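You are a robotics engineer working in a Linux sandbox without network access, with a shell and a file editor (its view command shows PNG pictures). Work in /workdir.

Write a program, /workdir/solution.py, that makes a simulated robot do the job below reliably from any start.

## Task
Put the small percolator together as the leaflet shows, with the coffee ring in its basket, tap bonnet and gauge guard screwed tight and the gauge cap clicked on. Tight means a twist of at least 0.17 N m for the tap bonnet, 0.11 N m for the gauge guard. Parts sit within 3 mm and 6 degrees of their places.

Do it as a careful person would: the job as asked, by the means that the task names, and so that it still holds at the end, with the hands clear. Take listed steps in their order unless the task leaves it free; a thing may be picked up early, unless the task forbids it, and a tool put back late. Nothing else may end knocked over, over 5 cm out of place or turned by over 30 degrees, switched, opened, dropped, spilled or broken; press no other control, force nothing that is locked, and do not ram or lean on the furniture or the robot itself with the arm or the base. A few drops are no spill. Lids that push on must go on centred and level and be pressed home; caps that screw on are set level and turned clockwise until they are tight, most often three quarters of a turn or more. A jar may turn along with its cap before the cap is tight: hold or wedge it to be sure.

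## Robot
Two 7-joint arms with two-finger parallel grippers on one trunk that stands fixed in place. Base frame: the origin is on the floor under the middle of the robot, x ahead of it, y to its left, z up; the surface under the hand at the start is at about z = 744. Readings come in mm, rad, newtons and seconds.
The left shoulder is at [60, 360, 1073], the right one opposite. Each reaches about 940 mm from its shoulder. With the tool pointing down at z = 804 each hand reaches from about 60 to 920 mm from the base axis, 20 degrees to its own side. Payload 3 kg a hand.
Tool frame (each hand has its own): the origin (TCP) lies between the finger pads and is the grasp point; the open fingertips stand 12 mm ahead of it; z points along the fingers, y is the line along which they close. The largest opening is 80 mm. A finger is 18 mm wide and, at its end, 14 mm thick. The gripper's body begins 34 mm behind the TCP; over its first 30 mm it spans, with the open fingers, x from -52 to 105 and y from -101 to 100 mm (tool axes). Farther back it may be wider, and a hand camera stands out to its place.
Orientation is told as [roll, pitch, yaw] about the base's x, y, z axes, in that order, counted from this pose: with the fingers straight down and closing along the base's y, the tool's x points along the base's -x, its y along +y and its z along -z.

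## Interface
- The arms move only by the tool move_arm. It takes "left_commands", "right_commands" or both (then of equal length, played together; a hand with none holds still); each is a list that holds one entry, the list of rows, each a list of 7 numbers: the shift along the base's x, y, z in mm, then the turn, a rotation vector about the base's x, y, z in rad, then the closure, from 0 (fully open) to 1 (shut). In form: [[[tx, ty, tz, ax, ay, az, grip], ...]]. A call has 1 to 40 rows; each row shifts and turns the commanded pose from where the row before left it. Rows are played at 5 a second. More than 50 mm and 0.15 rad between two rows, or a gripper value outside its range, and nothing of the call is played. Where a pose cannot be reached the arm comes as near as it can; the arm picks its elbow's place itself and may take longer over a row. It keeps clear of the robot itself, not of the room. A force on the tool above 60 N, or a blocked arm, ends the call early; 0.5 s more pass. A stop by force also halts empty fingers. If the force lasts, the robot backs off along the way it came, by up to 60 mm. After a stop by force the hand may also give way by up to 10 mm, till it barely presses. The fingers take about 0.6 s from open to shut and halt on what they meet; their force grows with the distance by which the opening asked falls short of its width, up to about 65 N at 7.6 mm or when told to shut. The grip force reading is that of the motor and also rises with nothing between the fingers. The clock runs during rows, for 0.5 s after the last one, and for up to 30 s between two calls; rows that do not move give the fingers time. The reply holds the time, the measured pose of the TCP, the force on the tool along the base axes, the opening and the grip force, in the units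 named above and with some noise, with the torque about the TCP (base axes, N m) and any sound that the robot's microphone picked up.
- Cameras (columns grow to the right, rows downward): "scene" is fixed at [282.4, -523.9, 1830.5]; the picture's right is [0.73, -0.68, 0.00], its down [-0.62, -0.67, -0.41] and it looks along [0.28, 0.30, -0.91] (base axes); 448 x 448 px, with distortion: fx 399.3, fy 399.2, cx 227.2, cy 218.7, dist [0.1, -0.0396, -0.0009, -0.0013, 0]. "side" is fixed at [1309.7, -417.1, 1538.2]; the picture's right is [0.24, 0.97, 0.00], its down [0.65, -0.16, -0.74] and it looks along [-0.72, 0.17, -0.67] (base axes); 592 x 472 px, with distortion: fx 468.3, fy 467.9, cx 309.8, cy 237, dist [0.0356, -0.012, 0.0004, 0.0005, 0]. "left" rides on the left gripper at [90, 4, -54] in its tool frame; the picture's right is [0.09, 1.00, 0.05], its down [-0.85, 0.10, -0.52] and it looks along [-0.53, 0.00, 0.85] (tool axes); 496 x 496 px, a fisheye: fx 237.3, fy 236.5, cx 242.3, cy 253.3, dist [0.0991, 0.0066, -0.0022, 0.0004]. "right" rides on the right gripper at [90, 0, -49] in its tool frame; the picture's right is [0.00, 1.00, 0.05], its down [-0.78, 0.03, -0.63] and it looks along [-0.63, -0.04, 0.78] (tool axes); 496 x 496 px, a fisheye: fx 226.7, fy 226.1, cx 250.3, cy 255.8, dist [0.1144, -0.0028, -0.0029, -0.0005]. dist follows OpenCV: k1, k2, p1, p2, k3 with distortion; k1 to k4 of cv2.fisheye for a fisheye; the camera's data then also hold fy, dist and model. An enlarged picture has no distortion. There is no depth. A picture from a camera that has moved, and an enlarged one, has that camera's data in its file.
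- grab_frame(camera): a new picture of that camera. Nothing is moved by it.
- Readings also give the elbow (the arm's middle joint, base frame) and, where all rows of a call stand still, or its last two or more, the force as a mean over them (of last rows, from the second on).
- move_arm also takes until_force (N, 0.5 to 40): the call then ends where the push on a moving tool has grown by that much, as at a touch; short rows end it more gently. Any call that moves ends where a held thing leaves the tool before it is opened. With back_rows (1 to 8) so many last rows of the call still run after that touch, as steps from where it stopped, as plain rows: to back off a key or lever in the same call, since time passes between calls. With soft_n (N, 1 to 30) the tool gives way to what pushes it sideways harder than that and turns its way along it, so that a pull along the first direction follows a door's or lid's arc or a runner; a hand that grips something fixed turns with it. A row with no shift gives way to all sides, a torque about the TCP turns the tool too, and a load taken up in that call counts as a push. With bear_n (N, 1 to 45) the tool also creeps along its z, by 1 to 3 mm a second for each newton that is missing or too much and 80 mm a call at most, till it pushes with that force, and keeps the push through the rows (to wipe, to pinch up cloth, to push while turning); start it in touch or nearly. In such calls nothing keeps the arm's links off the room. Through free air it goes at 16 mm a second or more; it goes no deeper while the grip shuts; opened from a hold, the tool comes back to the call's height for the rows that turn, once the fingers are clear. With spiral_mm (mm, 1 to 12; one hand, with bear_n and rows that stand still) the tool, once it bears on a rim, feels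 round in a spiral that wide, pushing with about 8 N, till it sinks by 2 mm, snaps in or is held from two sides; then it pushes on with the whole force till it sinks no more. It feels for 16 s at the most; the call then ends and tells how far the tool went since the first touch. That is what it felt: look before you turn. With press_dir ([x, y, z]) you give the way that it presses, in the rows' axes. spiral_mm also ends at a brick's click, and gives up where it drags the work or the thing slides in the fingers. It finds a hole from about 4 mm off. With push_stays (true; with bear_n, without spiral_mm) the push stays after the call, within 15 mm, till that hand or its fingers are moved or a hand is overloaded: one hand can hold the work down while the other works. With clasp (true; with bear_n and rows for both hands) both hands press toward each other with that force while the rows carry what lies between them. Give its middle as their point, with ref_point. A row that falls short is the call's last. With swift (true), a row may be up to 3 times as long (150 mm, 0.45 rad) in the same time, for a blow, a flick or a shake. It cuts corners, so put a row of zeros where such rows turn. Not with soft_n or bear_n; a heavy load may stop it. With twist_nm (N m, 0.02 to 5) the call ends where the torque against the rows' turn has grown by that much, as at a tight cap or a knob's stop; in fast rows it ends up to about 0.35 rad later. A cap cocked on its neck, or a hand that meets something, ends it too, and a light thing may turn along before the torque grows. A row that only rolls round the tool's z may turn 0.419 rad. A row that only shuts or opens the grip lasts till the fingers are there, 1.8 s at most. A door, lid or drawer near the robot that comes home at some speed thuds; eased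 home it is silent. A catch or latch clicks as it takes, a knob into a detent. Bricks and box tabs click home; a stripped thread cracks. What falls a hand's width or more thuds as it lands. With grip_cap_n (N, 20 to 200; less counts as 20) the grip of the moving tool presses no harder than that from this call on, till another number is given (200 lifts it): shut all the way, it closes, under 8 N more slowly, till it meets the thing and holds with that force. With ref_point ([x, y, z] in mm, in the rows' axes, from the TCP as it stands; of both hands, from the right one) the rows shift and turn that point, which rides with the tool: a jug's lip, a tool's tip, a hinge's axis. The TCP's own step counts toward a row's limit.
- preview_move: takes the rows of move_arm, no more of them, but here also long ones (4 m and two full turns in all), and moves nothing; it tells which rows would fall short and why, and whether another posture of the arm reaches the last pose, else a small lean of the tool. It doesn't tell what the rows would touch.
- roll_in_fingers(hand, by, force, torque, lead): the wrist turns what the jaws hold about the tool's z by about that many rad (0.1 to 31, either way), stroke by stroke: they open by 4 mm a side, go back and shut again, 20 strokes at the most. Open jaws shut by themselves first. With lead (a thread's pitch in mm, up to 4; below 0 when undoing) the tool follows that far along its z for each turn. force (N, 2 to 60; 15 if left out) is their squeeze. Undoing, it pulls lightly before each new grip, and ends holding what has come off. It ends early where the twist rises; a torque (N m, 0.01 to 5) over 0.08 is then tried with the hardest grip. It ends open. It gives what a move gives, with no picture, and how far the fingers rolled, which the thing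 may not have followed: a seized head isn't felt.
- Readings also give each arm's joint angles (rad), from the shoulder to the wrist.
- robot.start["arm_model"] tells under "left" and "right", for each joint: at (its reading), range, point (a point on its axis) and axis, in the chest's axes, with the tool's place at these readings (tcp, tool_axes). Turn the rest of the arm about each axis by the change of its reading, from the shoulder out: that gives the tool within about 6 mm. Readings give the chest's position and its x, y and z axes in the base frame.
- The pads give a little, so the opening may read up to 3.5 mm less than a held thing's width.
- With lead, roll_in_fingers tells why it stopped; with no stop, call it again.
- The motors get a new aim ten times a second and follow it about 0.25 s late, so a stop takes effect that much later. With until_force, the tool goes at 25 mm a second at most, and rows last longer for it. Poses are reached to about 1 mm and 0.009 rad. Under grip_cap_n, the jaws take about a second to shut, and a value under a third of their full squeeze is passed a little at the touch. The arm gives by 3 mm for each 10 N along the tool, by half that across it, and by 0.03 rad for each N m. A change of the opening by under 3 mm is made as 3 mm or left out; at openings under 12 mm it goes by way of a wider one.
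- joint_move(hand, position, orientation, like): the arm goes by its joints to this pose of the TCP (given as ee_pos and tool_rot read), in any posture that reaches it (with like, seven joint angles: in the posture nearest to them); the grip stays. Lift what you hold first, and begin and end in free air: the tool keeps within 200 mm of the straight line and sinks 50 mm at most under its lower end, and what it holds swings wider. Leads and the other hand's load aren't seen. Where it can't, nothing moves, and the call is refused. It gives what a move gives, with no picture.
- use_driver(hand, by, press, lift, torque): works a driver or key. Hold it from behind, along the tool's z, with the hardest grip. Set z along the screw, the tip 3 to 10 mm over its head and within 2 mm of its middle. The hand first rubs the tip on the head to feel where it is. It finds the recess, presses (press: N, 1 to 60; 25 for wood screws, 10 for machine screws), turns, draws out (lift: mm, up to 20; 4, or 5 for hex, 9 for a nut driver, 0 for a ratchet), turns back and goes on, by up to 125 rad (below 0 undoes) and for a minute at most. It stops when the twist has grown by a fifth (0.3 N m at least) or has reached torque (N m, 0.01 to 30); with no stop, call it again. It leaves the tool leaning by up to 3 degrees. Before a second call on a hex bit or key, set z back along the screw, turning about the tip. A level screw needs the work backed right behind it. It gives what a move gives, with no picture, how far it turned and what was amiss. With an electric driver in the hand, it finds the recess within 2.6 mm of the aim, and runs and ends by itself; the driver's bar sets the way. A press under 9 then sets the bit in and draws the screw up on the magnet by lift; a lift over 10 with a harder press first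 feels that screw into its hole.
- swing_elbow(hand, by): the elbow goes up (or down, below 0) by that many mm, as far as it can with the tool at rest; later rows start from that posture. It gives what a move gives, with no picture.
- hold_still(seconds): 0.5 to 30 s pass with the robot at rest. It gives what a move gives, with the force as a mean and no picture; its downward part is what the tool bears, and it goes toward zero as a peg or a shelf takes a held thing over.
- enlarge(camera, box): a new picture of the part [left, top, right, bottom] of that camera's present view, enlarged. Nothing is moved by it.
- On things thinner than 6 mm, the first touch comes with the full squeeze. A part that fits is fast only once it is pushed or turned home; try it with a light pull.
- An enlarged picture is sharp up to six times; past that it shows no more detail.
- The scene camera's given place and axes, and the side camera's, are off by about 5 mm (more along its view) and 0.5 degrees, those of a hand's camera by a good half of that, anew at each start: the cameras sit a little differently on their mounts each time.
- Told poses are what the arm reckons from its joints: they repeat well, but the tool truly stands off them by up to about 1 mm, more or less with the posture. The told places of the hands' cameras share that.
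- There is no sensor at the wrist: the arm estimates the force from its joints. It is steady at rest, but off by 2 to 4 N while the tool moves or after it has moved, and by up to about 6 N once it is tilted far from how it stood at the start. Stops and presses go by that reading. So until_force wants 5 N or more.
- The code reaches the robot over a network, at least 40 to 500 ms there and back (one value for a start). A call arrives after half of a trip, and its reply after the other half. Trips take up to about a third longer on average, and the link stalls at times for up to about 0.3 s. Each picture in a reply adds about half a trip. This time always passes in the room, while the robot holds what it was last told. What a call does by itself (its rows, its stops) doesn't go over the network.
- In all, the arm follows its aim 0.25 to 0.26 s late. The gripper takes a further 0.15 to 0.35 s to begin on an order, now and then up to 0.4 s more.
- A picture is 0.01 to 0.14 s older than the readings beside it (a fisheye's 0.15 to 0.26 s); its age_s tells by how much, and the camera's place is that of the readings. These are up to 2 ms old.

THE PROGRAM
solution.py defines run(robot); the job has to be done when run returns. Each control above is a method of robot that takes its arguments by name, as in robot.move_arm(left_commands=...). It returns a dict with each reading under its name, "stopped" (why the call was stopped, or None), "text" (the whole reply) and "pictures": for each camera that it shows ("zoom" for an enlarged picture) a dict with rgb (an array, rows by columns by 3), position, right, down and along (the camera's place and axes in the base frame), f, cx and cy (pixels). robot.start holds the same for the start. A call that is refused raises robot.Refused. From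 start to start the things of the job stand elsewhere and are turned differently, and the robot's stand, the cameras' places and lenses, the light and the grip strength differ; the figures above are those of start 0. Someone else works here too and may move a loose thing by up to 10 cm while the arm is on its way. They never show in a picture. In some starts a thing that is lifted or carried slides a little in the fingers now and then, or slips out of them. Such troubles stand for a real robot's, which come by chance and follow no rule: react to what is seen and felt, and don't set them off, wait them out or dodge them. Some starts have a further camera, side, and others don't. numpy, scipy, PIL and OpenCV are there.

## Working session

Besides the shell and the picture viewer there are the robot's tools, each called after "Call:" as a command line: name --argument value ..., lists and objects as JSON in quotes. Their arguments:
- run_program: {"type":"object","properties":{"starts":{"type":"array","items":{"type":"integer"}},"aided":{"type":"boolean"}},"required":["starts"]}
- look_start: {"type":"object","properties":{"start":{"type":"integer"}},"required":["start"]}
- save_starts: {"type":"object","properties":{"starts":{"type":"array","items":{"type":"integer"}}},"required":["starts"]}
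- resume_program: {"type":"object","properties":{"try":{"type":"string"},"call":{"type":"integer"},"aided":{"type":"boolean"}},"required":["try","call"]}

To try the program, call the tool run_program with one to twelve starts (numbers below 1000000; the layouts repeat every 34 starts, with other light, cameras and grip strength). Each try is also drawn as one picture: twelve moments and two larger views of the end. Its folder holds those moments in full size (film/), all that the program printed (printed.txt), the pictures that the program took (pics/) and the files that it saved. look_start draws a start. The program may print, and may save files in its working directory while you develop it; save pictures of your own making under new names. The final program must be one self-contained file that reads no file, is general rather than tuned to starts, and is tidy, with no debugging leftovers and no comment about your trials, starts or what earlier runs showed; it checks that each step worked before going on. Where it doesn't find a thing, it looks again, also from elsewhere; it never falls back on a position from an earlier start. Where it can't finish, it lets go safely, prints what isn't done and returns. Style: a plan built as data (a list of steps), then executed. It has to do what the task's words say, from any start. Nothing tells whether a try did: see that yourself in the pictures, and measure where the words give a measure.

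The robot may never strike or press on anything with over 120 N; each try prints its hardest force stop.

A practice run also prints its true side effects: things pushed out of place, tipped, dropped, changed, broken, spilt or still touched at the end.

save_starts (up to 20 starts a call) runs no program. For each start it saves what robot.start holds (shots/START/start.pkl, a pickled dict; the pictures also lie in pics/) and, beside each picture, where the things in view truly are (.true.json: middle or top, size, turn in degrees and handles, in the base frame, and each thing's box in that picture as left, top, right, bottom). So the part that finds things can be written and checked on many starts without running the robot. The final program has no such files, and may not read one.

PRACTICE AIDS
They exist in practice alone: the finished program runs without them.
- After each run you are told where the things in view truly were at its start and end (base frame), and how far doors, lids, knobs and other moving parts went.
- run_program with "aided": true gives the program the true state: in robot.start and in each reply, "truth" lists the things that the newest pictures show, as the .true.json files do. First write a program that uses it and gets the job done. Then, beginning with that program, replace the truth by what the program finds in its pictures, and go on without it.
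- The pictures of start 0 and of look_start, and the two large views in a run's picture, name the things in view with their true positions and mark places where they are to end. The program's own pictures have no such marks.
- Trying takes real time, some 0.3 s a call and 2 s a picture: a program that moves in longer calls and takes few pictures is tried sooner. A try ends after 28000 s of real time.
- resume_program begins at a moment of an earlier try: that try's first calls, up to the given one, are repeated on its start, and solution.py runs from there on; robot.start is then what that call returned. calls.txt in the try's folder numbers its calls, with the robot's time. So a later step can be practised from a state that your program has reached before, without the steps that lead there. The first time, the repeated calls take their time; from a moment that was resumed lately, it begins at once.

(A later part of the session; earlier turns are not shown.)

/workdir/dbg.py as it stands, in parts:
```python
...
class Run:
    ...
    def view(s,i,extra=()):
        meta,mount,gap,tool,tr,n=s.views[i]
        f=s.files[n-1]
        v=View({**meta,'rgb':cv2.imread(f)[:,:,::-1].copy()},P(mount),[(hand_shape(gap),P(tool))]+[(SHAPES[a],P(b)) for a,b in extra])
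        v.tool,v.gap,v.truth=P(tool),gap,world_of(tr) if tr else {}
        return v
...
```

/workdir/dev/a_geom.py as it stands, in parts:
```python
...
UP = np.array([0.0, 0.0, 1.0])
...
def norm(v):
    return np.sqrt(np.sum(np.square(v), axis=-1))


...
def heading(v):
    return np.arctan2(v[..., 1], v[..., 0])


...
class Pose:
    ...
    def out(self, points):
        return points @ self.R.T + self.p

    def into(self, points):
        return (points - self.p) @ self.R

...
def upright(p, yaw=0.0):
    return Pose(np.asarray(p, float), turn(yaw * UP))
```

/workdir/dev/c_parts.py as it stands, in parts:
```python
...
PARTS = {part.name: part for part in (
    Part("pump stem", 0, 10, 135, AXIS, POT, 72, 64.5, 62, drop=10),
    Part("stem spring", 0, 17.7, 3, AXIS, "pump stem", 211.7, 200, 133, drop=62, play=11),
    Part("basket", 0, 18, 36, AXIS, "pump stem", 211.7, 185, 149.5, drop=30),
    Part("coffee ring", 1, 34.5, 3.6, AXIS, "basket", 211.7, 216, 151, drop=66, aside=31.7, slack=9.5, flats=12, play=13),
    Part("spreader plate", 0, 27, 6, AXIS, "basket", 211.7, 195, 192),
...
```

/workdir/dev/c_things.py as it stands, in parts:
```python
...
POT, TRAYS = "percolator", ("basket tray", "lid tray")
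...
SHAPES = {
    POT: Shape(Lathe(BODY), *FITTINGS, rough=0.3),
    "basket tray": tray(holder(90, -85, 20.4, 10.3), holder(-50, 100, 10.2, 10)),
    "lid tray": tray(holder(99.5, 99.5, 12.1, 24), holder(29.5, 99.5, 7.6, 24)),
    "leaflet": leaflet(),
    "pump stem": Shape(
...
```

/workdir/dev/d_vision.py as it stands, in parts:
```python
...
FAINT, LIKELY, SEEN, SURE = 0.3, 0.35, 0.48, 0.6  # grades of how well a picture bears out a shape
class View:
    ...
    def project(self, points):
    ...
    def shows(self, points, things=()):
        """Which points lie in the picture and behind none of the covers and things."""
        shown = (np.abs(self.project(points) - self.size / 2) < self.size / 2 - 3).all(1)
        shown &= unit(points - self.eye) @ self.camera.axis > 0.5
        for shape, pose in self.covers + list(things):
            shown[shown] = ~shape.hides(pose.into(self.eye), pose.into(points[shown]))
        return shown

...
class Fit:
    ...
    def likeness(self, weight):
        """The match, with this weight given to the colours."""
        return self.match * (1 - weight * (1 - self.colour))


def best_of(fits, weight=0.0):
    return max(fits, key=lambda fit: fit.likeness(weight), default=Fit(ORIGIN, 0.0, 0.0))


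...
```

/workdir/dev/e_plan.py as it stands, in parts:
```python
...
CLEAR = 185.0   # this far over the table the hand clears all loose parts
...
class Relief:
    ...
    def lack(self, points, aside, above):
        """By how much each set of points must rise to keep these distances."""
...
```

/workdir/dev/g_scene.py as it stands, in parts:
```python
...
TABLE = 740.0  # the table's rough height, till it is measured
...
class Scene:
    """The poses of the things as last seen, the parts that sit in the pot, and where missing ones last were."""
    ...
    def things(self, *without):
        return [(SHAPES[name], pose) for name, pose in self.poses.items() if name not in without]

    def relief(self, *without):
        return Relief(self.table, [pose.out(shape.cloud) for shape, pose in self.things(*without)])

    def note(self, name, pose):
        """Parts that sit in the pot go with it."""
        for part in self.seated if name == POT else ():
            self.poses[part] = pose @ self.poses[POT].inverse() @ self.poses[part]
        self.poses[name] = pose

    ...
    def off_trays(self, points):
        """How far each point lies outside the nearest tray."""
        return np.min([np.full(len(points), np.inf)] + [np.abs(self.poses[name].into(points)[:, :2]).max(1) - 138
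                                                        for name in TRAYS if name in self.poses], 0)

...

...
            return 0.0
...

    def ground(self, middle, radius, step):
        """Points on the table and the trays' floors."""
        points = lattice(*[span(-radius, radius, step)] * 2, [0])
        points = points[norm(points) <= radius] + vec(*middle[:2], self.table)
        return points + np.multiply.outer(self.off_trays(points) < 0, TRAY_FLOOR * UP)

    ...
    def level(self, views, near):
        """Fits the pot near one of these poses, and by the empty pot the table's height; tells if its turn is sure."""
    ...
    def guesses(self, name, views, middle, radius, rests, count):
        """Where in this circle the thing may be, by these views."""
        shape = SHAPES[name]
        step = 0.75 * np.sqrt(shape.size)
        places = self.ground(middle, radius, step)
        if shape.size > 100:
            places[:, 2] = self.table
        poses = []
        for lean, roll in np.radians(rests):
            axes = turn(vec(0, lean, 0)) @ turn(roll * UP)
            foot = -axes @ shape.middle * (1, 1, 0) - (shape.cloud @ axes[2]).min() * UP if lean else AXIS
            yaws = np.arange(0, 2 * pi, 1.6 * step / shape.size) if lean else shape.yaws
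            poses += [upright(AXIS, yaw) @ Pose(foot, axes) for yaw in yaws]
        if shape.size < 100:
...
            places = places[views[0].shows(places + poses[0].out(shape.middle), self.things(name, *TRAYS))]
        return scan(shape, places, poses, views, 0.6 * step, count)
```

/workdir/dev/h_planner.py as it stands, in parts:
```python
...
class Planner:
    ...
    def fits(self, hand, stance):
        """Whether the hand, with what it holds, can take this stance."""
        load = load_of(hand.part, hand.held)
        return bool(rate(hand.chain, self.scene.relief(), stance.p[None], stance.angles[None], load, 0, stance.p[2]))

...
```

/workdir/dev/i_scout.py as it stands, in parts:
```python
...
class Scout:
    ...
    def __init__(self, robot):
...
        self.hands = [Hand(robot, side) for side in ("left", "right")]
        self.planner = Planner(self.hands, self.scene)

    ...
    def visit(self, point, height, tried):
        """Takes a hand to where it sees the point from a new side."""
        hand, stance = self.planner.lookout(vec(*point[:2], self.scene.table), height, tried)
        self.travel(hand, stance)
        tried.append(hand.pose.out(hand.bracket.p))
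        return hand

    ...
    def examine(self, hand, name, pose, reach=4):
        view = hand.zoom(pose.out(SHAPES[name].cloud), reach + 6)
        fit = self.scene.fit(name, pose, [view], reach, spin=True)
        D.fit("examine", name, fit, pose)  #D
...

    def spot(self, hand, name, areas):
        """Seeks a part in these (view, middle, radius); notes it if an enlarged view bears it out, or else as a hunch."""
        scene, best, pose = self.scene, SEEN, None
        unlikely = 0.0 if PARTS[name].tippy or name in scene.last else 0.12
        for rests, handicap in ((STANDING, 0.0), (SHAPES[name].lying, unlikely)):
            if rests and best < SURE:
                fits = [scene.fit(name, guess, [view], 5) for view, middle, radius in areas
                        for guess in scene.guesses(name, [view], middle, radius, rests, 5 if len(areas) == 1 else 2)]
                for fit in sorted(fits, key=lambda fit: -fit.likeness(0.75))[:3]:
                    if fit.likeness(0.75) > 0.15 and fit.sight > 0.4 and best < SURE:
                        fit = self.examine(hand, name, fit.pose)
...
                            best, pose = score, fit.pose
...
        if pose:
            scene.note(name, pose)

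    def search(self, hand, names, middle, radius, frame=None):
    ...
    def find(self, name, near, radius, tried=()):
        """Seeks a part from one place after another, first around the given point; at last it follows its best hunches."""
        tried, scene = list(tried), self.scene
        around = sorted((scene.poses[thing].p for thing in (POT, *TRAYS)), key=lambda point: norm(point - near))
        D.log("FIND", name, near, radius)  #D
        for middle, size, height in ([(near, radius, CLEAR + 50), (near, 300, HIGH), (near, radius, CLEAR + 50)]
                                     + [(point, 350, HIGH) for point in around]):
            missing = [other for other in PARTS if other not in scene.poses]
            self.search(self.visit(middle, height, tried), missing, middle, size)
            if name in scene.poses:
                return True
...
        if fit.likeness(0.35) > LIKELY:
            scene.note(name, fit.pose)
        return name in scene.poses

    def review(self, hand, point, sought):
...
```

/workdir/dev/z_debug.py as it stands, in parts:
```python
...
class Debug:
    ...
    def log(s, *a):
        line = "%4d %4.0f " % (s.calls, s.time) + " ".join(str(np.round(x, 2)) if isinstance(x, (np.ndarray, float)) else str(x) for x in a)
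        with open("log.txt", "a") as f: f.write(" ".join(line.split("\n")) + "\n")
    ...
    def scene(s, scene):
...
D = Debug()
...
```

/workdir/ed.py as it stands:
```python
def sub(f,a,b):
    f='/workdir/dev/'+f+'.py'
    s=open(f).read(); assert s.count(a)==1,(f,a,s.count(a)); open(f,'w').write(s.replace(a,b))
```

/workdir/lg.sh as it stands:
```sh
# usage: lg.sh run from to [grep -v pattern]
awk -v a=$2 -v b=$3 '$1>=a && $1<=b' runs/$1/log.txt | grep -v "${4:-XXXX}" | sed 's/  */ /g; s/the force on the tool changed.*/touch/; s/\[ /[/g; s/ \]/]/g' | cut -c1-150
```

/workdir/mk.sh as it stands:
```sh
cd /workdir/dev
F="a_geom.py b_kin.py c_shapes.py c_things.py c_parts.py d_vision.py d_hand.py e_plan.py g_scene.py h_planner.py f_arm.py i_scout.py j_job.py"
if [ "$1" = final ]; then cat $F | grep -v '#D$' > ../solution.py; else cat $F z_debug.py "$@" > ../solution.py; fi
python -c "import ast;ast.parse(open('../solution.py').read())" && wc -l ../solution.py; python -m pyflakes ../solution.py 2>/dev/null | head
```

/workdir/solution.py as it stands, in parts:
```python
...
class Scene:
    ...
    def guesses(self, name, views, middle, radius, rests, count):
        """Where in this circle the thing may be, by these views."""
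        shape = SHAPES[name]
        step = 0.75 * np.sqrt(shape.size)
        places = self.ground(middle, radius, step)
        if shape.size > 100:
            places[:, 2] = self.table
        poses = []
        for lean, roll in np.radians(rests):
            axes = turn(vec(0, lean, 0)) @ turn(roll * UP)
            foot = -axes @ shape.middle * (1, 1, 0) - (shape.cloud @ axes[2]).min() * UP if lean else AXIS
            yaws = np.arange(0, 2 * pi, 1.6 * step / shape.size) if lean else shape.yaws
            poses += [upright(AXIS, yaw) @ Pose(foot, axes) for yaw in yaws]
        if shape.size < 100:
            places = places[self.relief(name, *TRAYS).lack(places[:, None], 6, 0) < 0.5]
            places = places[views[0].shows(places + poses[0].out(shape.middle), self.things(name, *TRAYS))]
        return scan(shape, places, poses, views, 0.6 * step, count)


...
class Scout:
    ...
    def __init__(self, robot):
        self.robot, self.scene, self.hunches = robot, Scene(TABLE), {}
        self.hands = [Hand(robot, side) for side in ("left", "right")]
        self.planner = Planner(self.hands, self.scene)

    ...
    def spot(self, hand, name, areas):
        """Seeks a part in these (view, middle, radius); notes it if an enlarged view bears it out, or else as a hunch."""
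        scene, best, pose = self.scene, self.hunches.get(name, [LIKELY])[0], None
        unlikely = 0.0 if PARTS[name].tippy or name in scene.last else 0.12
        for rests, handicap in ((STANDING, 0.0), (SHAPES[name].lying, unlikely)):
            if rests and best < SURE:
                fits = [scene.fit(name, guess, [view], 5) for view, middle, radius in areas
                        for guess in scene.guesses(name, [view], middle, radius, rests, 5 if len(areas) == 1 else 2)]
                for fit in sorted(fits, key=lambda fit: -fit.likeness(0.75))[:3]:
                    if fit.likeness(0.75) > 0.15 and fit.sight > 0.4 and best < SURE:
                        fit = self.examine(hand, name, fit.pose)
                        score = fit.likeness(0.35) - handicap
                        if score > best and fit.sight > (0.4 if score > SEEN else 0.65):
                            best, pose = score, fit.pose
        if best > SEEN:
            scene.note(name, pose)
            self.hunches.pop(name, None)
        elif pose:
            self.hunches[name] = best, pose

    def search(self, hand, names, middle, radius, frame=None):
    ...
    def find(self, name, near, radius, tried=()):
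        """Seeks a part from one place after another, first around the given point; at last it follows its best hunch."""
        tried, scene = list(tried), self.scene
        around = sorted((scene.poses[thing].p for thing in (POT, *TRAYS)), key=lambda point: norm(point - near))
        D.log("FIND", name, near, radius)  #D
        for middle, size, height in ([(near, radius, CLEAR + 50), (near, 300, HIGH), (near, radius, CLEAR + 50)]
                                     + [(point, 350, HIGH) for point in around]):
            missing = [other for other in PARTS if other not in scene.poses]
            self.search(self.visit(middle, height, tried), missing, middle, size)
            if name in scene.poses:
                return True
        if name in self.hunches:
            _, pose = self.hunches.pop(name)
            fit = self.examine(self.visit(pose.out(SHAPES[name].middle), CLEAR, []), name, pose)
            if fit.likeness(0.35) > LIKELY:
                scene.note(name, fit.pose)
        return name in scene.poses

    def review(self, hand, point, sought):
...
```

```bash
cd /workdir && cp -r dev dev_old8 && python3 - <<'E'
from ed import sub
sub('g_scene','''    def ground(self, middle, radius, step):''','''    def off_table(self, points):
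        """How far each point lies beyond where the table is sure to be: under the trays, between and behind them."""
        left, right = (self.poses[name].p for name in TRAYS)
        aside, near, _ = upright((left + right) / 2, heading(left - right)).into(points).T
        return np.maximum(near - 160, np.abs(aside) - norm(left - right) / 2 - 220)

    def overhang(self, name, pose, view):
        """The share of the ground all round a part that seems to be no table; its edge and the floor can look like one."""
        cloud, ways = pose.out(SHAPES[name].cloud) * (1, 1, 0), level(np.arange(24) * pi / 12)
        ring = cloud[(cloud @ ways.T).argmax(0)] + 9 * ways + self.table * UP
        ring = ring[view.shows(ring + 2 * UP, [*self.things(name), (SHAPES[name], pose)]) & (self.off_trays(ring) > 16)]
        if len(ring) < 3:
            return 0.0
        red, _, blue = np.log(cv2.remap(view.rgb, view.project(ring[None]), None, cv2.INTER_LINEAR)[0].T + 8.0)
        pale = red - blue < max(0.05, 0.6 * np.percentile(red - blue, 85))
        return np.sum(pale & (self.off_table(ring) > 0)) / (len(ring) + 4)

    def ground(self, middle, radius, step):''')
sub('g_scene','''            places = places[self.relief(name, *TRAYS).lack(places[:, None], 6, 0) < 0.5]
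''','''            places = places[(self.relief(name, *TRAYS).lack(places[:, None], 6, 0) < 0.5) & (self.off_table(places) < 75)]
''')
sub('i_scout','''        self.robot, self.scene, self.hunches = robot, Scene(TABLE), {}''','''        self.robot, self.scene, self.hunches = robot, Scene(TABLE), {name: [] for name in PARTS}''')
sub('i_scout','''        D.fit("examine", name, fit, pose)  #D
        return fit
''','''        D.fit("examine", name, fit, pose)  #D
        return replace(fit, match=fit.match * (1 - self.scene.overhang(name, fit.pose, view)))
''')
sub('i_scout','''        scene, best, pose = self.scene, self.hunches.get(name, [LIKELY])[0], None
''','''        scene, best, pose = self.scene, SEEN, None
''')
sub('i_scout','''                        score = fit.likeness(0.35) - handicap
                        if score > best and fit.sight > (0.4 if score > SEEN else 0.65):
                            best, pose = score, fit.pose
        if best > SEEN:
            scene.note(name, pose)
            self.hunches.pop(name, None)
        elif pose:
            self.hunches[name] = best, pose
''','''                        score = fit.likeness(0.35) * min(1, fit.sight / 0.6) - handicap
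                        if score > best:
                            best, pose = score, fit.pose
                        elif score > LIKELY:
                            self.hunches[name].append((score, fit.pose))
        if pose:
            scene.note(name, pose)
''')
sub('i_scout','''at last it follows its best hunch."""''','''at last it follows its best hunches."""''')
sub('i_scout','''        if name in self.hunches:
            _, pose = self.hunches.pop(name)
            fit = self.examine(self.visit(pose.out(SHAPES[name].middle), CLEAR, []), name, pose)
            if fit.likeness(0.35) > LIKELY:
                scene.note(name, fit.pose)
        return name in scene.poses
''','''        fits, hunches, middle = [], self.hunches[name], SHAPES[name].middle
        while hunches and len(fits) < 3:
            _, pose = max(hunches, key=lambda hunch: hunch[0])
            hunches[:] = [hunch for hunch in hunches if norm(hunch[1].out(middle) - pose.out(middle)) > 15]
            fits.append(self.examine(self.visit(pose.out(middle), CLEAR, []), name, pose))
        fit = best_of(fits, 0.35)
        if fit.likeness(0.35) > LIKELY:
            scene.note(name, fit.pose)
        return name in scene.poses
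''')
E
cat dev/f_arm.py dev/h_planner.py
```

```text
# ---------------------------------------------------------------- the hands

LIGHT_GRIP, GRIP, FIRM_GRIP, TOUCH = 20, 25, 55, 6.5  # N
GIVE = 0.58  # the arm gives by so many mm for each N


class Arm:
    def __init__(self, robot, side):
        self.robot, self.side, self.reply = robot, side, robot.start
        self.chain, self.aim, self.settled = Chain(robot.start, side), self.pose, True
        self.closure, self.clicked = 1 - min(self.gap, WIDEST) / WIDEST, False

    def reading(self, name):
        return np.array(self.reply[f"{self.side}_{name}"], float)

    @property
    def pose(self):
        axes = Rotation.from_euler("xyz", self.reading("tool_rot")).as_matrix() @ TOOL_DOWN
        return Pose(self.reading("ee_pos"), axes)

    @property
    def stance(self):
        return stance_of(self.aim)

    @property
    def joints(self):
        return self.reading("joint angles")[None]

    @property
    def gap(self):
        return float(self.reading("finger_gap"))

    def offset(self, stance):
        """How far the hand is from being right over or under this stance, turns counted in."""
        return norm((stance.p - self.aim.p)[:2]) + 100 * norm((stance.pose.R - self.aim.R).ravel())

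    def ask(self, control, **arguments):
        try:
            reply = getattr(self.robot, control)(**arguments)
        except self.robot.Refused as refusal:
            raise Trouble(f"{control} was refused: {refusal}") from None
        self.clicked |= bool(re.search("heard:.*(snap|click)", reply["text"]))
        return reply

    def act(self, control, **arguments):
        self.reply, self.settled = self.ask(control, **arguments), False
        D.acted(self, control, arguments)  #D

    def play(self, poses, **options):
        """Goes through the poses, a row each; tells why it stopped early, or None."""
        for first in range(0, len(poses), 40):
            chunk = poses[first:first + 40]
            rows = [[*map(float, b.p - a.p), *map(float, rotvec(b.R @ a.R.T)), self.closure]
                    for a, b in zip([self.aim] + chunk, chunk)]
            self.act("move_arm", **{f"{self.side}_commands": [rows]}, **options)
            now, moved = self.pose, norm(chunk[-1].p - self.aim.p) > 5
            miss, free = norm(now.p - chunk[-1].p), moved and norm(self.reading("ft_force")) < TOUCH
            # Rows add up, so the aim is drawn to where the hand comes to rest in free air.
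            self.aim = now if self.reply["stopped"] or miss > 15 else between(chunk[-1], now, free * np.clip(miss / 4, 0.35, 1))
            if self.reply["stopped"]:
                return self.reply["stopped"]
        return None

    def go(self, goal, step=35, **options):
        return self.play(line(self.aim, goal, step), **options)

    def shift(self, shift, step=35, **options):
        return self.go(self.aim.shifted(shift), step, **options)

    def follow(self, stances):
        """Travels along a route, and raises the elbow whenever it has sunk aside."""
        poses = [self.aim]
        for stance in stances:
            poses += line(poses[-1], stance.pose, 42)
        poses = poses[1:]
        while poses:
            if len(poses) > 4 and abs(self.joints[0, 2]) > 0.3:
                self.act("swing_elbow", hand=self.side, by=150)
            q, count = self.joints, 0
            while count < len(poses) and (count < 4 or abs(q[0, 2]) < 0.55):
                q, _ = self.chain.solve(poses[count].p[None], poses[count].R[None], q, 3)
                count += 1
            stop = self.play(poses[:count])
            if stop or norm(self.pose.p - poses[count - 1].p) > 10:
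                raise Trouble(f"the {self.side} arm was held up on its way ({stop})")
            poses = poses[count:]

    def repose(self, stance):
        """Goes by the joints to the usual posture for an upright stance."""
        like = self.chain.posture(stance.p[None], stance.angles[None])[0][0]
        self.act("joint_move", hand=self.side, position=stance.p.tolist(), orientation=[0, 0, float(stance.yaw)], like=like.tolist())
        D.log("  REPOSED", self.side, self.joints, self.pose.p - stance.p)  #D
        self.aim = self.pose

    def bear(self, force, **options):
        """Presses straight down with this force."""
        self.play([self.aim] * 9, bear_n=min(force, 45), press_dir=[0, 0, -1], **options)
        if not self.reply["stopped"]:
            self.aim = self.aim.shifted((self.pose.p[2] - GIVE * self.reading("ft_force")[2] - self.aim.p[2]) * UP)
            if force > 45:
                self.shift(GIVE * (45 - force) * UP, 1)

    def open(self, gap):
        self.closure = 1 - min(gap, WIDEST) / WIDEST
        self.play([self.aim])

    def shut(self, force, then=()):
        self.closure = 1.0
        self.play([self.aim, *then], grip_cap_n=max(force, LIGHT_GRIP))


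class Hand(Arm):
    """An arm with its camera, and the part that it holds with that part's pose in the tool's frame."""

    def __init__(self, robot, side):
        super().__init__(robot, side)
        self.lens = View(robot.start["pictures"][side])
        self.bracket, self.mount = self.pose.inverse() @ self.lens.camera, ORIGIN
        self.part = self.held = self.first_view = None

    def shoot(self, control, name, **arguments):
        if not self.settled:
            time.sleep(0.25)  # a picture is that much older than its readings
            self.settled = True
        view = View(self.ask(control, camera=self.side, **arguments)["pictures"][name], self.mount)
        view.tool = view.camera @ (self.bracket @ self.mount).inverse()
        view.covers = [(hand_shape(round(self.gap)), view.tool)]
        D.shot(self, view)  #D
        return view

    def frame(self):
        return self.shoot("grab_frame", self.side)

    def zoom(self, points, margin=8):
        """An enlarged view of these points and so many mm around them."""
        points = (self.pose @ self.bracket @ self.mount).into(points)
        pixels = self.lens.project(self.lens.camera.out(points))
        margin *= self.lens.focal[0] / norm(points.mean(0))
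        middle = (pixels.min(0) + pixels.max(0)) / 2
        half = np.maximum(pixels.max(0) - middle + margin, 30)
        low, high = (middle - half).clip(10, self.lens.size - 70), (middle + half).clip(70, self.lens.size - 10)
        return self.shoot("enlarge", "zoom", box=[int(edge) for edge in (*low, *high)])

    def calibrate(self):
        if self.gap < WIDEST - 1:
            self.open(WIDEST)
        corners = vec(*[(x, y, z) for x in (-12, 14) for y, z in ((36, 16), (58, 16), (40, -34), (72, -34))])
        views = [self.zoom(self.pose.out(corners * (1, sign, 1)), 0) for sign in (1, -1)]
        for view in views:
            view.covers = []
        mount, match = find_mount(views, views[0].tool, round(self.gap))
        D.log("mount", self.side, match, mount.p, np.degrees(rotvec(mount.R)))  #D
        if match > SEEN:
            self.mount = self.mount @ mount
        return match > SEEN

    def past_part(self, view):
        """The view with the held part blocking it."""
        view = copy(view)
        view.covers = view.covers + [(self.part.shape, view.tool @ self.held)]
        return view

    def feel(self):
        if not max(EMPTY, self.part.width - 7) < self.gap < self.part.width + 3:
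            raise Trouble(f"the {self.part.name} is not between the fingers")

    def refit(self, things, slide, view=None):
        """Finds anew how the held part lies in the fingers; it may have slid by so much along its axis."""
        self.feel()
        part = self.part
        view = view or self.zoom((self.pose @ self.held).out(part.shape.cloud))
        tool, pose, spin = view.tool, view.tool @ self.held, 0.1 * (part.shape.spins > 1)
        about = pose @ upright(pose.into(tool.p)[2] * UP, heading(tool.R[:, 1] @ pose.R) - pi / 2)
        shape = part.shape
        if part.soft:
            pose, shapes = Pose(pose.p, about.R), [shape.squeezed(share) for share in span(0.48, 0.88, 0.04)]
            shape = max(shapes, key=lambda one: Fitting(one, pose, [view], (0.4, 0.6, 0.3, 0.01, 0.01, 0), things, about).solve(1).match)
        fit = Fitting(shape, pose, [view], (1.2, 0.6, slide, 0.012, 0.03, spin), things, about).solve(3)
        if fit.sight < 0.3:
            return
        if fit.match < SURE:
            slid = best_of(Fitting(shape, pose, [view], (5, 1.5, 6, 0.08, 0.25, 4 * spin), things, about).solve(reach)
                           for reach in (6, 0.5 * shape.size))
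            fit = slid if slid.match > max(fit.match + 0.06, 0.42) else fit
        D.fit("held", part.name, fit, pose, tool)  #D
        if fit.match < FAINT:
            raise Trouble(f"the {part.name} is not seen in the fingers")
        self.held = tool.inverse() @ fit.pose

    def trails(self, part, left, things):
        """Whether the part that was let go at this pose has come along."""
        poses = self.pose @ self.held, left
        view = self.zoom(np.concatenate([pose.out(part.shape.cloud) for pose in poses]))
        came, stayed = (Fitting(part.shape, pose, [view], (3, 3, 1.2, 0.04, 0.04, 0), things).solve(6) for pose in poses)
        D.fit("trails %.2f" % stayed.match, part.name, came, poses[0])  #D
        return came.sight > 0.3 and came.match > max(0.45, stayed.match + 0.1)


# ---------------------------------------------------------------- choosing hands and stances

@dataclass(frozen=True)
class Move:
    hand: "Hand"
    take: Stance
    put: Stance
    held: Pose    # the part in the tool's frame
    direct: bool  # to the part's seat, and not to a spot from which it is taken anew

    @cached_property
    def cost(self):
        detour = min(3, self.hand.offset(self.take) / 8) + norm(self.take.p - self.hand.aim.p) / 800
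        return self.take.cost + self.put.cost + 0.15 * abs(self.take.yaw - self.put.yaw) + detour

    @property
    def end(self):
        return self.put.pose @ self.held


class Planner:
    def __init__(self, hands, scene):
        self.hands, self.scene, self.failed = hands, scene, []

    def wary(self, stance, cost=0.0):
        """The stance with this cost added, and more for each time that a like one has failed."""
        alike = sum(norm((stance.p - other.p)[:2]) < 90 and norm(wrap(stance.angles - other.angles)) < 0.45 for other in self.failed)
        return replace(stance, cost=stance.cost + cost + 5 * alike)

    def room(self, part):
        """The relief without the part and what lies within it on its seat."""
        within = [name for name in self.scene.seated if PARTS[name].seat is part.seat
                  and (part.seat is not AXIS or name == part.onto) and not part.aside]
        return self.scene.relief(part.name, *within)

    def grips(self, hand, part, pose, relief, angles, rise, offset=0.0):
        """The stances in which the part lies between the pads, `offset` off their middle."""
        R, (yaw, _, tilt) = attitude(angles), angles.T
        height = part.bite + 8.5 * np.cos(tilt) + 8.85 * np.abs(np.sin(tilt))
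        if fallen(pose):
            height[:] = min(part.bite + 8, part.shape.height - 3)
        p = pose.p + height[:, None] * pose.axis + part.aside * R[..., 1] - PAD * R[..., 2] + offset * level(yaw)
        fingers = finger_points(part.width, part.width + part.play)
        return rate(hand.chain, relief, p, angles, fingers, rise, self.scene.table + CLEAR)

    def takes(self, hand, part, pose, relief, rolls):
        """The stances in which the part can be taken.

        A ring needs room to turn, and falls straightest from fingers that slant so that the camera sees it from above.
        A spring needs enough of it between the pads."""
        if fallen(pose):
            return map(self.wary, self.grips(hand, part, pose, relief, lattice(heading(pose.axis) + vec(0, pi), rolls, TILTS), 8))
        if part.flats:
            angles = lattice(FINE_YAWS, [0], TILTS[np.abs(TILTS) < rad(40)])
            takes = self.grips(hand, part, pose, relief, angles, 1, -1.8 * np.sign(angles[:, 2:]))
            return [self.wary(take, np.interp(take.tilt, (-0.38, -0.26, -0.14, 0.14, 0.38), (0, 9, 14, 14, 10))) for take in takes
                    if sum(other.tilt == take.tilt and abs(other.yaw - take.yaw) < 0.3 for other in takes) == 7]
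        angles = lattice(FINE_YAWS if any(rolls) else YAWS, rolls, TILTS)
        if part.shape.size > 15:
            return map(self.wary, self.grips(hand, part, pose, relief, angles, 3))
        takes, axis = [], pose.out(along(AXIS, part.shape.height * UP, 0.1))
        for offset in (0, -4, 4):
            for take in self.grips(hand, part, pose, relief, angles, 9, offset):
                hold = part.shape.height * np.mean(np.abs(take.pose.into(axis) - PAD * UP).max(1) < 8.5)
                takes += [self.wary(take, abs(offset) / 2 + np.interp(hold, (2.8, 4.5, 6.5, 8), (16, 4, 0.7, 0)))] * bool(hold > 2.8)
        return takes

    def puts(self, hand, part, held, relief, spare=False):
        """The stances in which the held part is on its seat, or so near over it that it can be let go.

        A plan keeps some room to spare, since the part will not lie in the fingers quite as planned.
        A rubber part goes in best, and if it sticks only, while the other hand holds the pot."""
        roll, tilt = righting(held)
        if not -rad(80) < tilt < rad(55):
            return []
        angles = lattice(YAWS, [roll], [tilt])
        p = self.scene.seat(part, part.rest).p - apply(attitude(angles), held.p)
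        top = p[:, 2] + (RIM if part.seat is AXIS else part.entry) + 25 - part.rest
        fingers = finger_points(part.width, part.width + RELEASE)
        puts = rate(hand.chain, relief, p, angles, fingers, part.drop * (1 - 0.07 * spare), top, 4 + spare)
        puts = [self.wary(put, 7 * self.blind(hand, part, held, put, relief) + 2 / len(puts)) for put in puts]
        if part.soft and puts:
            holds, alone = self.holds(hand), 30 if self.scene.wedged(part) else 5
            puts = [put if holds([put]) else replace(put, cost=put.cost + alone) for put in puts]
        return puts

    def blind(self, hand, part, held, put, relief):
        """Whether the pot hides a seat beside it from the hand's camera."""
        mouth, sight = self.scene.seat(part, part.entry).p, put.pose.R @ (hand.bracket.p - held.p)
        return part.seat is not AXIS and relief.lack(along(mouth + 0.4 * sight, mouth + sight, 6), 14, 0) > 0

    def leeway(self, hand):
        """How far to either side the hand can turn the part that it holds on its seat."""
        turns = {round(wrap(put.yaw - hand.stance.yaw) / YAWS[1])
                 for put in self.puts(hand, hand.part, hand.held, self.room(hand.part))}
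        return YAWS[1] * next((vec(low, low + 2) for low in (-1, 0, -2) if {low, low + 1, low + 2} <= turns), vec(-0.4, 0.4))

    def holds(self, hand):
        """A function that tells the stances in which the other hand is over the lid's knob, well clear of those given."""
        chain, angles = self.hands[hand is self.hands[0]].chain, lattice(YAWS, [0], np.radians([-20, 0, 20, 35]))
        p = np.tile(self.scene.poses["lid"].out((SHAPES["lid"].height + 24) * UP), (len(angles), 1))
        holds = [self.wary(hold) for hold in rate(chain, self.scene.relief(), p, angles, finger_points(0, 0), 1, p[:, 2] + 60)]
        others = holds and bulk(chain, holds)

        def clear_of(stances):
            rooms = apart(others, bulk(hand.chain, stances)) if holds else []
            return sorted((replace(hold, cost=hold.cost - room / 12) for hold, room in zip(holds, rooms) if room > 50),
                          key=lambda hold: hold.cost)
        return clear_of

    def rests(self, hand, part, held, relief, spots):
        """The stances in which the held part stands on one of the spots, or else lies on it, or else touches it."""
        roll, tilt = righting(held)
        for lean in [0] + [sign * rad(lean) for lean, _ in part.shape.lying[:1] for sign in (1, -1)] + [-tilt]:
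            angles = np.tile(lattice(YAWS, [roll], [wrap(tilt + lean)]), (len(spots), 1))
            R = attitude(angles)
            p = np.repeat(spots, len(YAWS), 0) - apply(R, held.out(part.shape.middle)) * (1, 1, 0)
            p -= (held.out(part.shape.cloud) @ R[0, 2]).min() * UP
            fingers = finger_points(part.width, part.width + part.play)
            stances = rate(hand.chain, relief, p, angles, fingers, 12 if lean == -tilt else 3, p[:, 2] + 80)
            if stances:
                return stances
        return []

    def fits(self, hand, stance):
        """Whether the hand, with what it holds, can take this stance."""
        load = load_of(hand.part, hand.held)
        return bool(rate(hand.chain, self.scene.relief(), stance.p[None], stance.angles[None], load, 0, stance.p[2]))

    def options(self, part, pose, direct, rolls=(0.0,)):
        """Moves that take the part from this pose: the best for each way to end, best first."""
        relief, room, moves, tries = self.scene.relief(part.name), self.room(part), [], {}
        spots = None if direct else self.scene.free_spots(part)
        for hand in self.hands:
            groups = {}
            for take in self.takes(hand, part, pose, room if self.scene.at_seat(part, pose) else relief, rolls):
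                held = take.pose.inverse() @ pose
                groups.setdefault((*np.rint(20 * held.axis), *np.rint(held.p / 3)), []).append((take, held))
            for group in groups.values():
                held = group[0][1]
                puts = self.puts(hand, part, held, room, True) if direct else self.rests(hand, part, held, relief, spots)
                moves += [Move(hand, take, put, held, direct) for take, held in group[:5] for put in puts]
        for move in sorted(moves, key=lambda move: move.cost):
            end = move.end
            kind = (*np.rint(end.out(part.shape.middle)[:2] / 50), *np.rint(1.2 * end.axis), direct and move.take.tilt)
            if tries.setdefault(kind, 0) < 6:
                over = move.put.shifted((self.scene.seat(part, part.entry + HOVER).p[2] - end.p[2] if direct else 30) * UP)
                way = route(move.hand.chain, relief, move.take.shifted(30 * UP), over, load_of(part, move.held))
                tries[kind] += 6 if way else 1
                yield from [move] if way else []

    def move(self, part):
        """The best move to the part's seat, or to a spot from which that is much easier."""
        pose = self.scene.poses[part.name]
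        for rolls in ([0], [-7, 7], [-14, -10, 10, 14], [-22, -18, 18, 22]):
            rolls = np.radians(rolls)
            plans = [(move.cost, move) for move in islice(self.options(part, pose, True), int(rolls[0] == 0))]
            if not plans or plans[0][0] > 15 and not self.scene.wedged(part):
                plans += [(move.cost + onward.cost + 4, move)
                          for move in islice(self.options(part, pose, False, rolls), 20 if fallen(pose) else 6)
                          for onward in islice(self.options(part, move.end, True), 1)]
            if plans:
                return min(plans, key=lambda plan: plan[0])[1]
        return None

    def sweep(self, part, firm, hold):
        """The hand, its first stance and the angle for strokes that screw the part on.

        Light strokes are as long as can be; firm ones are short, and may have to leave room to hold the pot."""
        pose, room, step, runs = self.scene.seat(part, part.home), self.room(part), FINE_YAWS[1], []
        for hand in self.hands:
            for tilt in TILTS[np.abs(TILTS) < rad(31)]:
                run = []
                stances = map(self.wary, self.grips(hand, part, pose, room, lattice(FINE_YAWS, [0], [tilt]), 0.5))
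                for stance in sorted(stances, key=lambda stance: stance.yaw):
                    run = [stance] + (run[:3 if firm else 24] if run and stance.yaw - run[0].yaw < 1.5 * step else [])
                    cost = 1.5 * np.mean([one.cost for one in run]) + hand.offset(stance) / 150 - len(run)
                    runs += [(cost, hand, run)] * (len(run) > 3)
        if not runs:
            raise Trouble(f"no hand has room to turn the {part.name}")
        runs.sort(key=lambda choice: choice[0])
        holds = {hand: self.holds(hand) for hand in self.hands if hold}
        hand, run = next(((hand, run) for cost, hand, run in runs if hold and cost < runs[0][0] + 8 and holds[hand](run[::3])),
                         runs[0][1:])
        return hand, run[0], run[0].yaw - run[-1].yaw

    def lookout(self, point, height, tried=()):
        """A hand and a stance at this height from which it sees the point, away from the eyes tried."""
        relief, choices = self.scene.relief(), []
        grid = lattice(YAWS, [0], np.radians([0, -15]), np.radians([0, 15, 28, 40]))
        angles, slant = grid[:, :3], UP - np.tan(grid[:, 3:]) * level(grid[:, 0])
        for hand in (hand for hand in self.hands if not hand.part):
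            bracket = attitude(angles) @ hand.bracket.p
            p = point + (self.scene.table + height + bracket[:, 2:] - point[2]) * slant - bracket
            for stance in rate(hand.chain, relief, p, angles, finger_points(0, WIDEST), 0, p[:, 2]):
                eye = stance.pose.out(hand.bracket.p)
                cost = (stance.cost + 2.5 * norm((eye - point)[:2]) / (eye - point)[2] + norm(stance.p - hand.aim.p) / 300
                        + 0.5 * abs(stance.yaw - hand.chain.unwrap(hand.aim.p, hand.stance.yaw))
                        + 6 * sum(max(0, 1 - norm((eye - other)[:2]) / 220) for other in tried))
                choices.append((cost, hand, stance))
        if not choices:
            raise Trouble("no hand can look there")
        return min(choices, key=lambda choice: choice[0])[1:]
```

```bash
cd /workdir && export OMP_NUM_THREADS=1 OPENBLAS_NUM_THREADS=1 && sh mk.sh && COLS=3 SIZE=400 CROP=120 python3 dbg.py 054_start117:149,150,151,152,153,171; sh lg.sh 054_start117 287 320 "travel\|tray" | cut -c1-120
```

```text
2331 ../solution.py
 287 449 trails 0.09 tap spring m 0.31 s 1.00 d [-1.1 2. 2.1] lean 6.4 err [-2.1 2.1 30.4] #151
 287 449 TROUBLE the tap spring is not seen in the fingers
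 288 451 plan left direct [-165. 0. 22.] [-0. 0. 22.] 9.93
 298 467 suspect bonnet m 0.04 s 1.00 d [1. -1.7 -0.2] lean 91.3 err [-12.4 17. 0.2] #153
 299 467 examine bonnet m 0.06 s 1.00 d [4.1 3. -0.7] lean 87.8 err [-9.3 21.7 -0.3] #154
 301 467 examine bonnet m 0.16 s 0.98 d [-0.5 -0.1 0.2] lean 0.0 err [11.4 8. 11.9] #155
 302 467 examine bonnet m 0.17 s 0.89 d [-0.9 -0.1 0.3] lean 0.0 err [11.4 7.9 11.9] #156
 303 467 examine bonnet m 0.18 s 0.98 d [-0.4 -0.5 0.2] lean 0.0 err [11.6 7.7 12.] #157
 304 467 examine bonnet m 0.52 s 0.98 d [-0.5 0.1 -0.1] lean 94.7 err [1.5 0.2 -0.1] #158
 305 467 examine bonnet m 0.43 s 0.98 d [-0.4 0.5 -0.2] lean 94.8 err [2.4 0.2 0.8] #159
 306 467 examine bonnet m 0.43 s 0.98 d [0.1 0.2 -0.4] lean 94.8 err [2.2 0.2 0.4] #160
 306 467 plan left direct [-150. 0. 22.] [0. 0. 22.] 13.53
 312 477 refine tap spring m 0.82 s 0.92 d [0.7 -0.2 -0.5] lean 0.0 err [-0.1 -0.3 -0.9] #163
 312 477 plan left direct [15. 0. 22.] [-0. -0. 22.] 17.38
 317 495 refine tap spring m 0.00 s 0.00 d [0. 0. 0.] lean 0.0 err [-0.1 -0.3 -0.9] #166
 317 495 FIND tap spring [604.92 394.68 741.12] 180.0
 320 498 examine tap spring m 0.74 s 1.00 d [0.3 -0.1 -0.2] lean 0.0 err [-0.5 -0.3 0.1] #167
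 320 498 plan left direct [-165. 0. 22.] [-0. -0. 22.] 11.5
```

View /workdir/v/dbg.png

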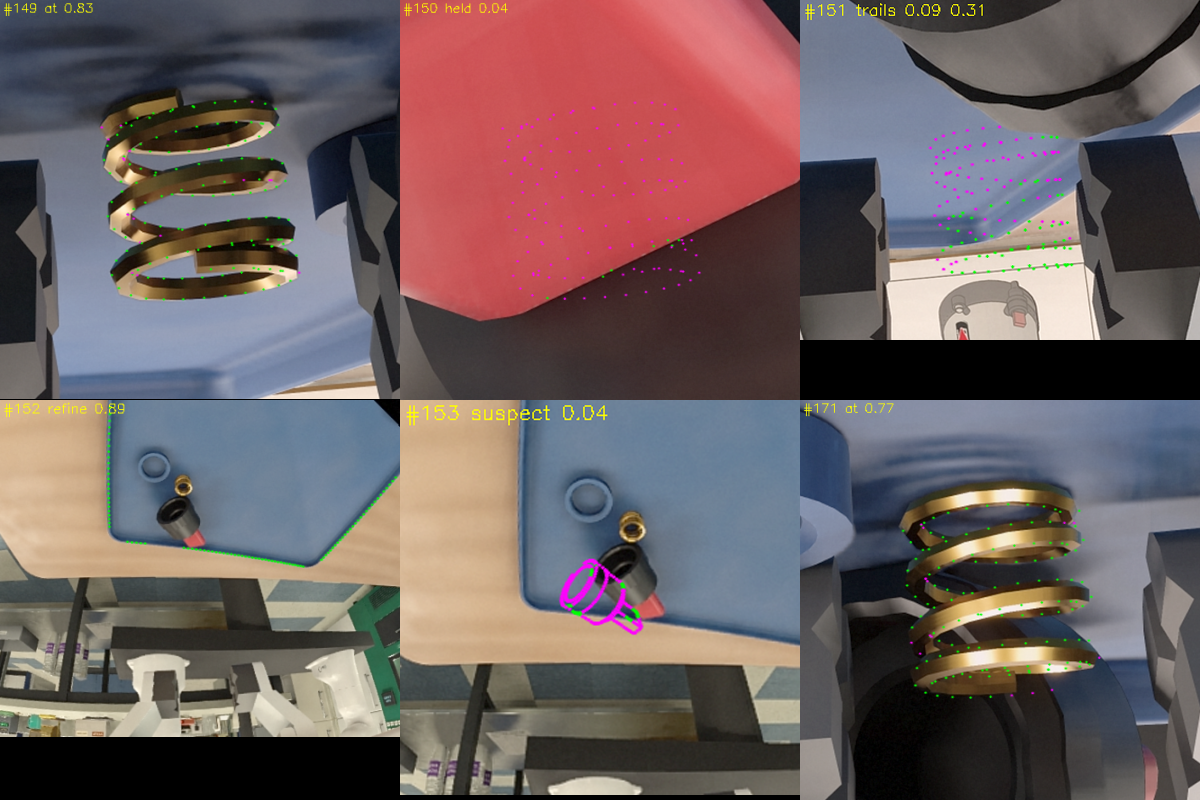

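Call:
run_program --starts '[116,121,122,123,124,125,126,128,129,130,131,132]' --aided true

```text
start 116: the program ran to its end; ended at 185 s after 193 calls; force stops 0; side effects: none; picture: runs/055_start116/film.png
truly, at the start (base frame, mm): pump stem middle [570.0, 200.0, 821.0], turned -84.0 degrees; stem spring middle [603.0, 199.0, 754.0], turned 131.0 degrees; coffee basket middle [507.0, 321.0, 771.0], turned -167.0 degrees; coffee filter ring middle [488.0, -237.0, 755.0], turned 163.0 degrees; spreader plate middle [424.0, 182.0, 754.0], turned -165.0 degrees; percolator lid middle [630.0, -339.0, 770.0], turned 32.0 degrees; tap seat cup middle [519.0, 202.0, 765.0], turned 114.0 degrees; tap spring middle [393.0, 84.0, 749.0], turned 125.0 degrees; sight tube middle [602.0, -214.0, 810.0], turned -107.0 degrees; tap bonnet middle [393.0, 296.0, 762.0], turned -180.0 degrees; gauge guard middle [636.0, -195.0, 809.0], turned 24.0 degrees; gauge cap middle [459.0, -315.0, 758.0], turned 10.0 degrees; basket tray middle [462.0, 261.0, 748.0], turned -77.0 degrees; small percolator middle [616.0, 3.0, 855.0], turned -36.0 degrees; lid tray middle [573.0, -295.0, 754.0], turned -85.0 degrees; percolator leaflet middle [845.0, 307.0, 875.0], turned -76.0 degrees
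truly, at the end (base frame, mm): pump stem middle [630.0, 41.0, 891.0], turned -89.0 degrees; stem spring middle [603.0, 199.0, 754.0], turned 131.0 degrees; coffee basket middle [507.0, 321.0, 771.0], turned -167.0 degrees; coffee filter ring middle [488.0, -237.0, 755.0], turned 163.0 degrees; spreader plate middle [424.0, 182.0, 754.0], turned -165.0 degrees; percolator lid middle [630.0, -339.0, 770.0], turned 32.0 degrees; tap seat cup middle [519.0, 202.0, 765.0], turned 114.0 degrees; tap spring middle [393.0, 84.0, 749.0], turned 125.0 degrees; sight tube middle [602.0, -214.0, 810.0], turned -107.0 degrees; tap bonnet middle [393.0, 296.0, 762.0], turned -180.0 degrees; gauge guard middle [636.0, -195.0, 809.0], turned 24.0 degrees; gauge cap middle [459.0, -315.0, 758.0], turned 10.0 degrees
Stopped: the pump stem was not found. Not done: fit pump stem, fit stem spring, fit basket, fit coffee ring, fit spreader plate, fit lid, fit seat cup, plumb seat cup, fit tap spring, fit bonnet, screw bonnet, fit gauge guard, screw gauge guard, fit sight tube, fit gauge cap

start 121: the simulator could not run this start; take another

start 122: the simulator could not run this start; take another

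start 123: the simulator could not run this start; take another

start 124: the simulator could not run this start; take another

start 125: the simulator could not run this start; take another

start 126: the simulator could not run this start; take another

start 128: the simulator could not run this start; take another

start 129: the simulator could not run this start; take another

start 130: the simulator could not run this start; take another

start 131: the simulator could not run this start; take another

start 132: the simulator could not run this start; take another
```

```bash
cd /workdir; ls runs | tail -3; sh lg.sh 055_start116 60 140 "tray\|examine" | cut -c1-260
```

```text
055_start130
055_start131
055_start132
 66 42 FIND gauge guard [570.42 -292.56 743.84] 300
 66 42 travel right [456.57 -185.07 978.84] [-45. 0. 0.]
 82 62 travel right [454.47 -328.28 1078.84] [15. 0. 0.]
 99 76 STEP fit pump stem
 99 76 plan left direct [-45. 0. 0.] [-45. 0. -0.] 3.45
 100 86 travel left [568.5 198.85 928.65] [-45. 0. 0.]
 102 88 suspect tap spring m 0.27 s 1.00 d [-0.8 -0.6 0.] lean 0.0 err [-2.1 -1.7 1.4] #61
 104 88 refine pump stem m 0.67 s 0.83 d [0.8 0.3 -0.3] lean 0.0 err [-0.7 -0.9 0.4] #63
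 104 88 plan left direct [-45. 0. 0.] [-45. 0. -0.] 0.38
 106 93 at pump stem m 0.63 s 0.82 d [0.4 0.1 -0.3] lean 0.0 err [0.5 -1. 0.1] #64
 107 96 shut gap 9.2 miss [0.14 -0.3 -0.]
 108 96 held pump stem m 0.60 s 0.66 d [-0.6 -0.1 0.1] lean 0.6 err [0.3 -1. 0.1] #65
 110 102 travel left [631.29 25.61 1013.51] [-45. -0. 0.]
 111 106 > move_arm stopped in row 14 (left hand): the held thing left the tool; the commanded pose is now the measured one heard: thud
 111 106 TROUBLE the left arm was held up on its way (stopped in row 14 (left hand): the held thing left the tool; the commanded pose is now the measu
 112 107 FIND pump stem [629.6 32.2 1054.5] 180.0
 112 107 travel left [636.74 20.68 978.84] [-45. 0. 0.]
 116 109 travel left [708.72 115.7 1078.84] [-135. 0. 0.]
 130 114 travel left [587.98 175.55 978.84] [-75. 0. 0.]
 133 126 travel left [428.05 139.17 1078.84] [-30. 0. 0.]
```

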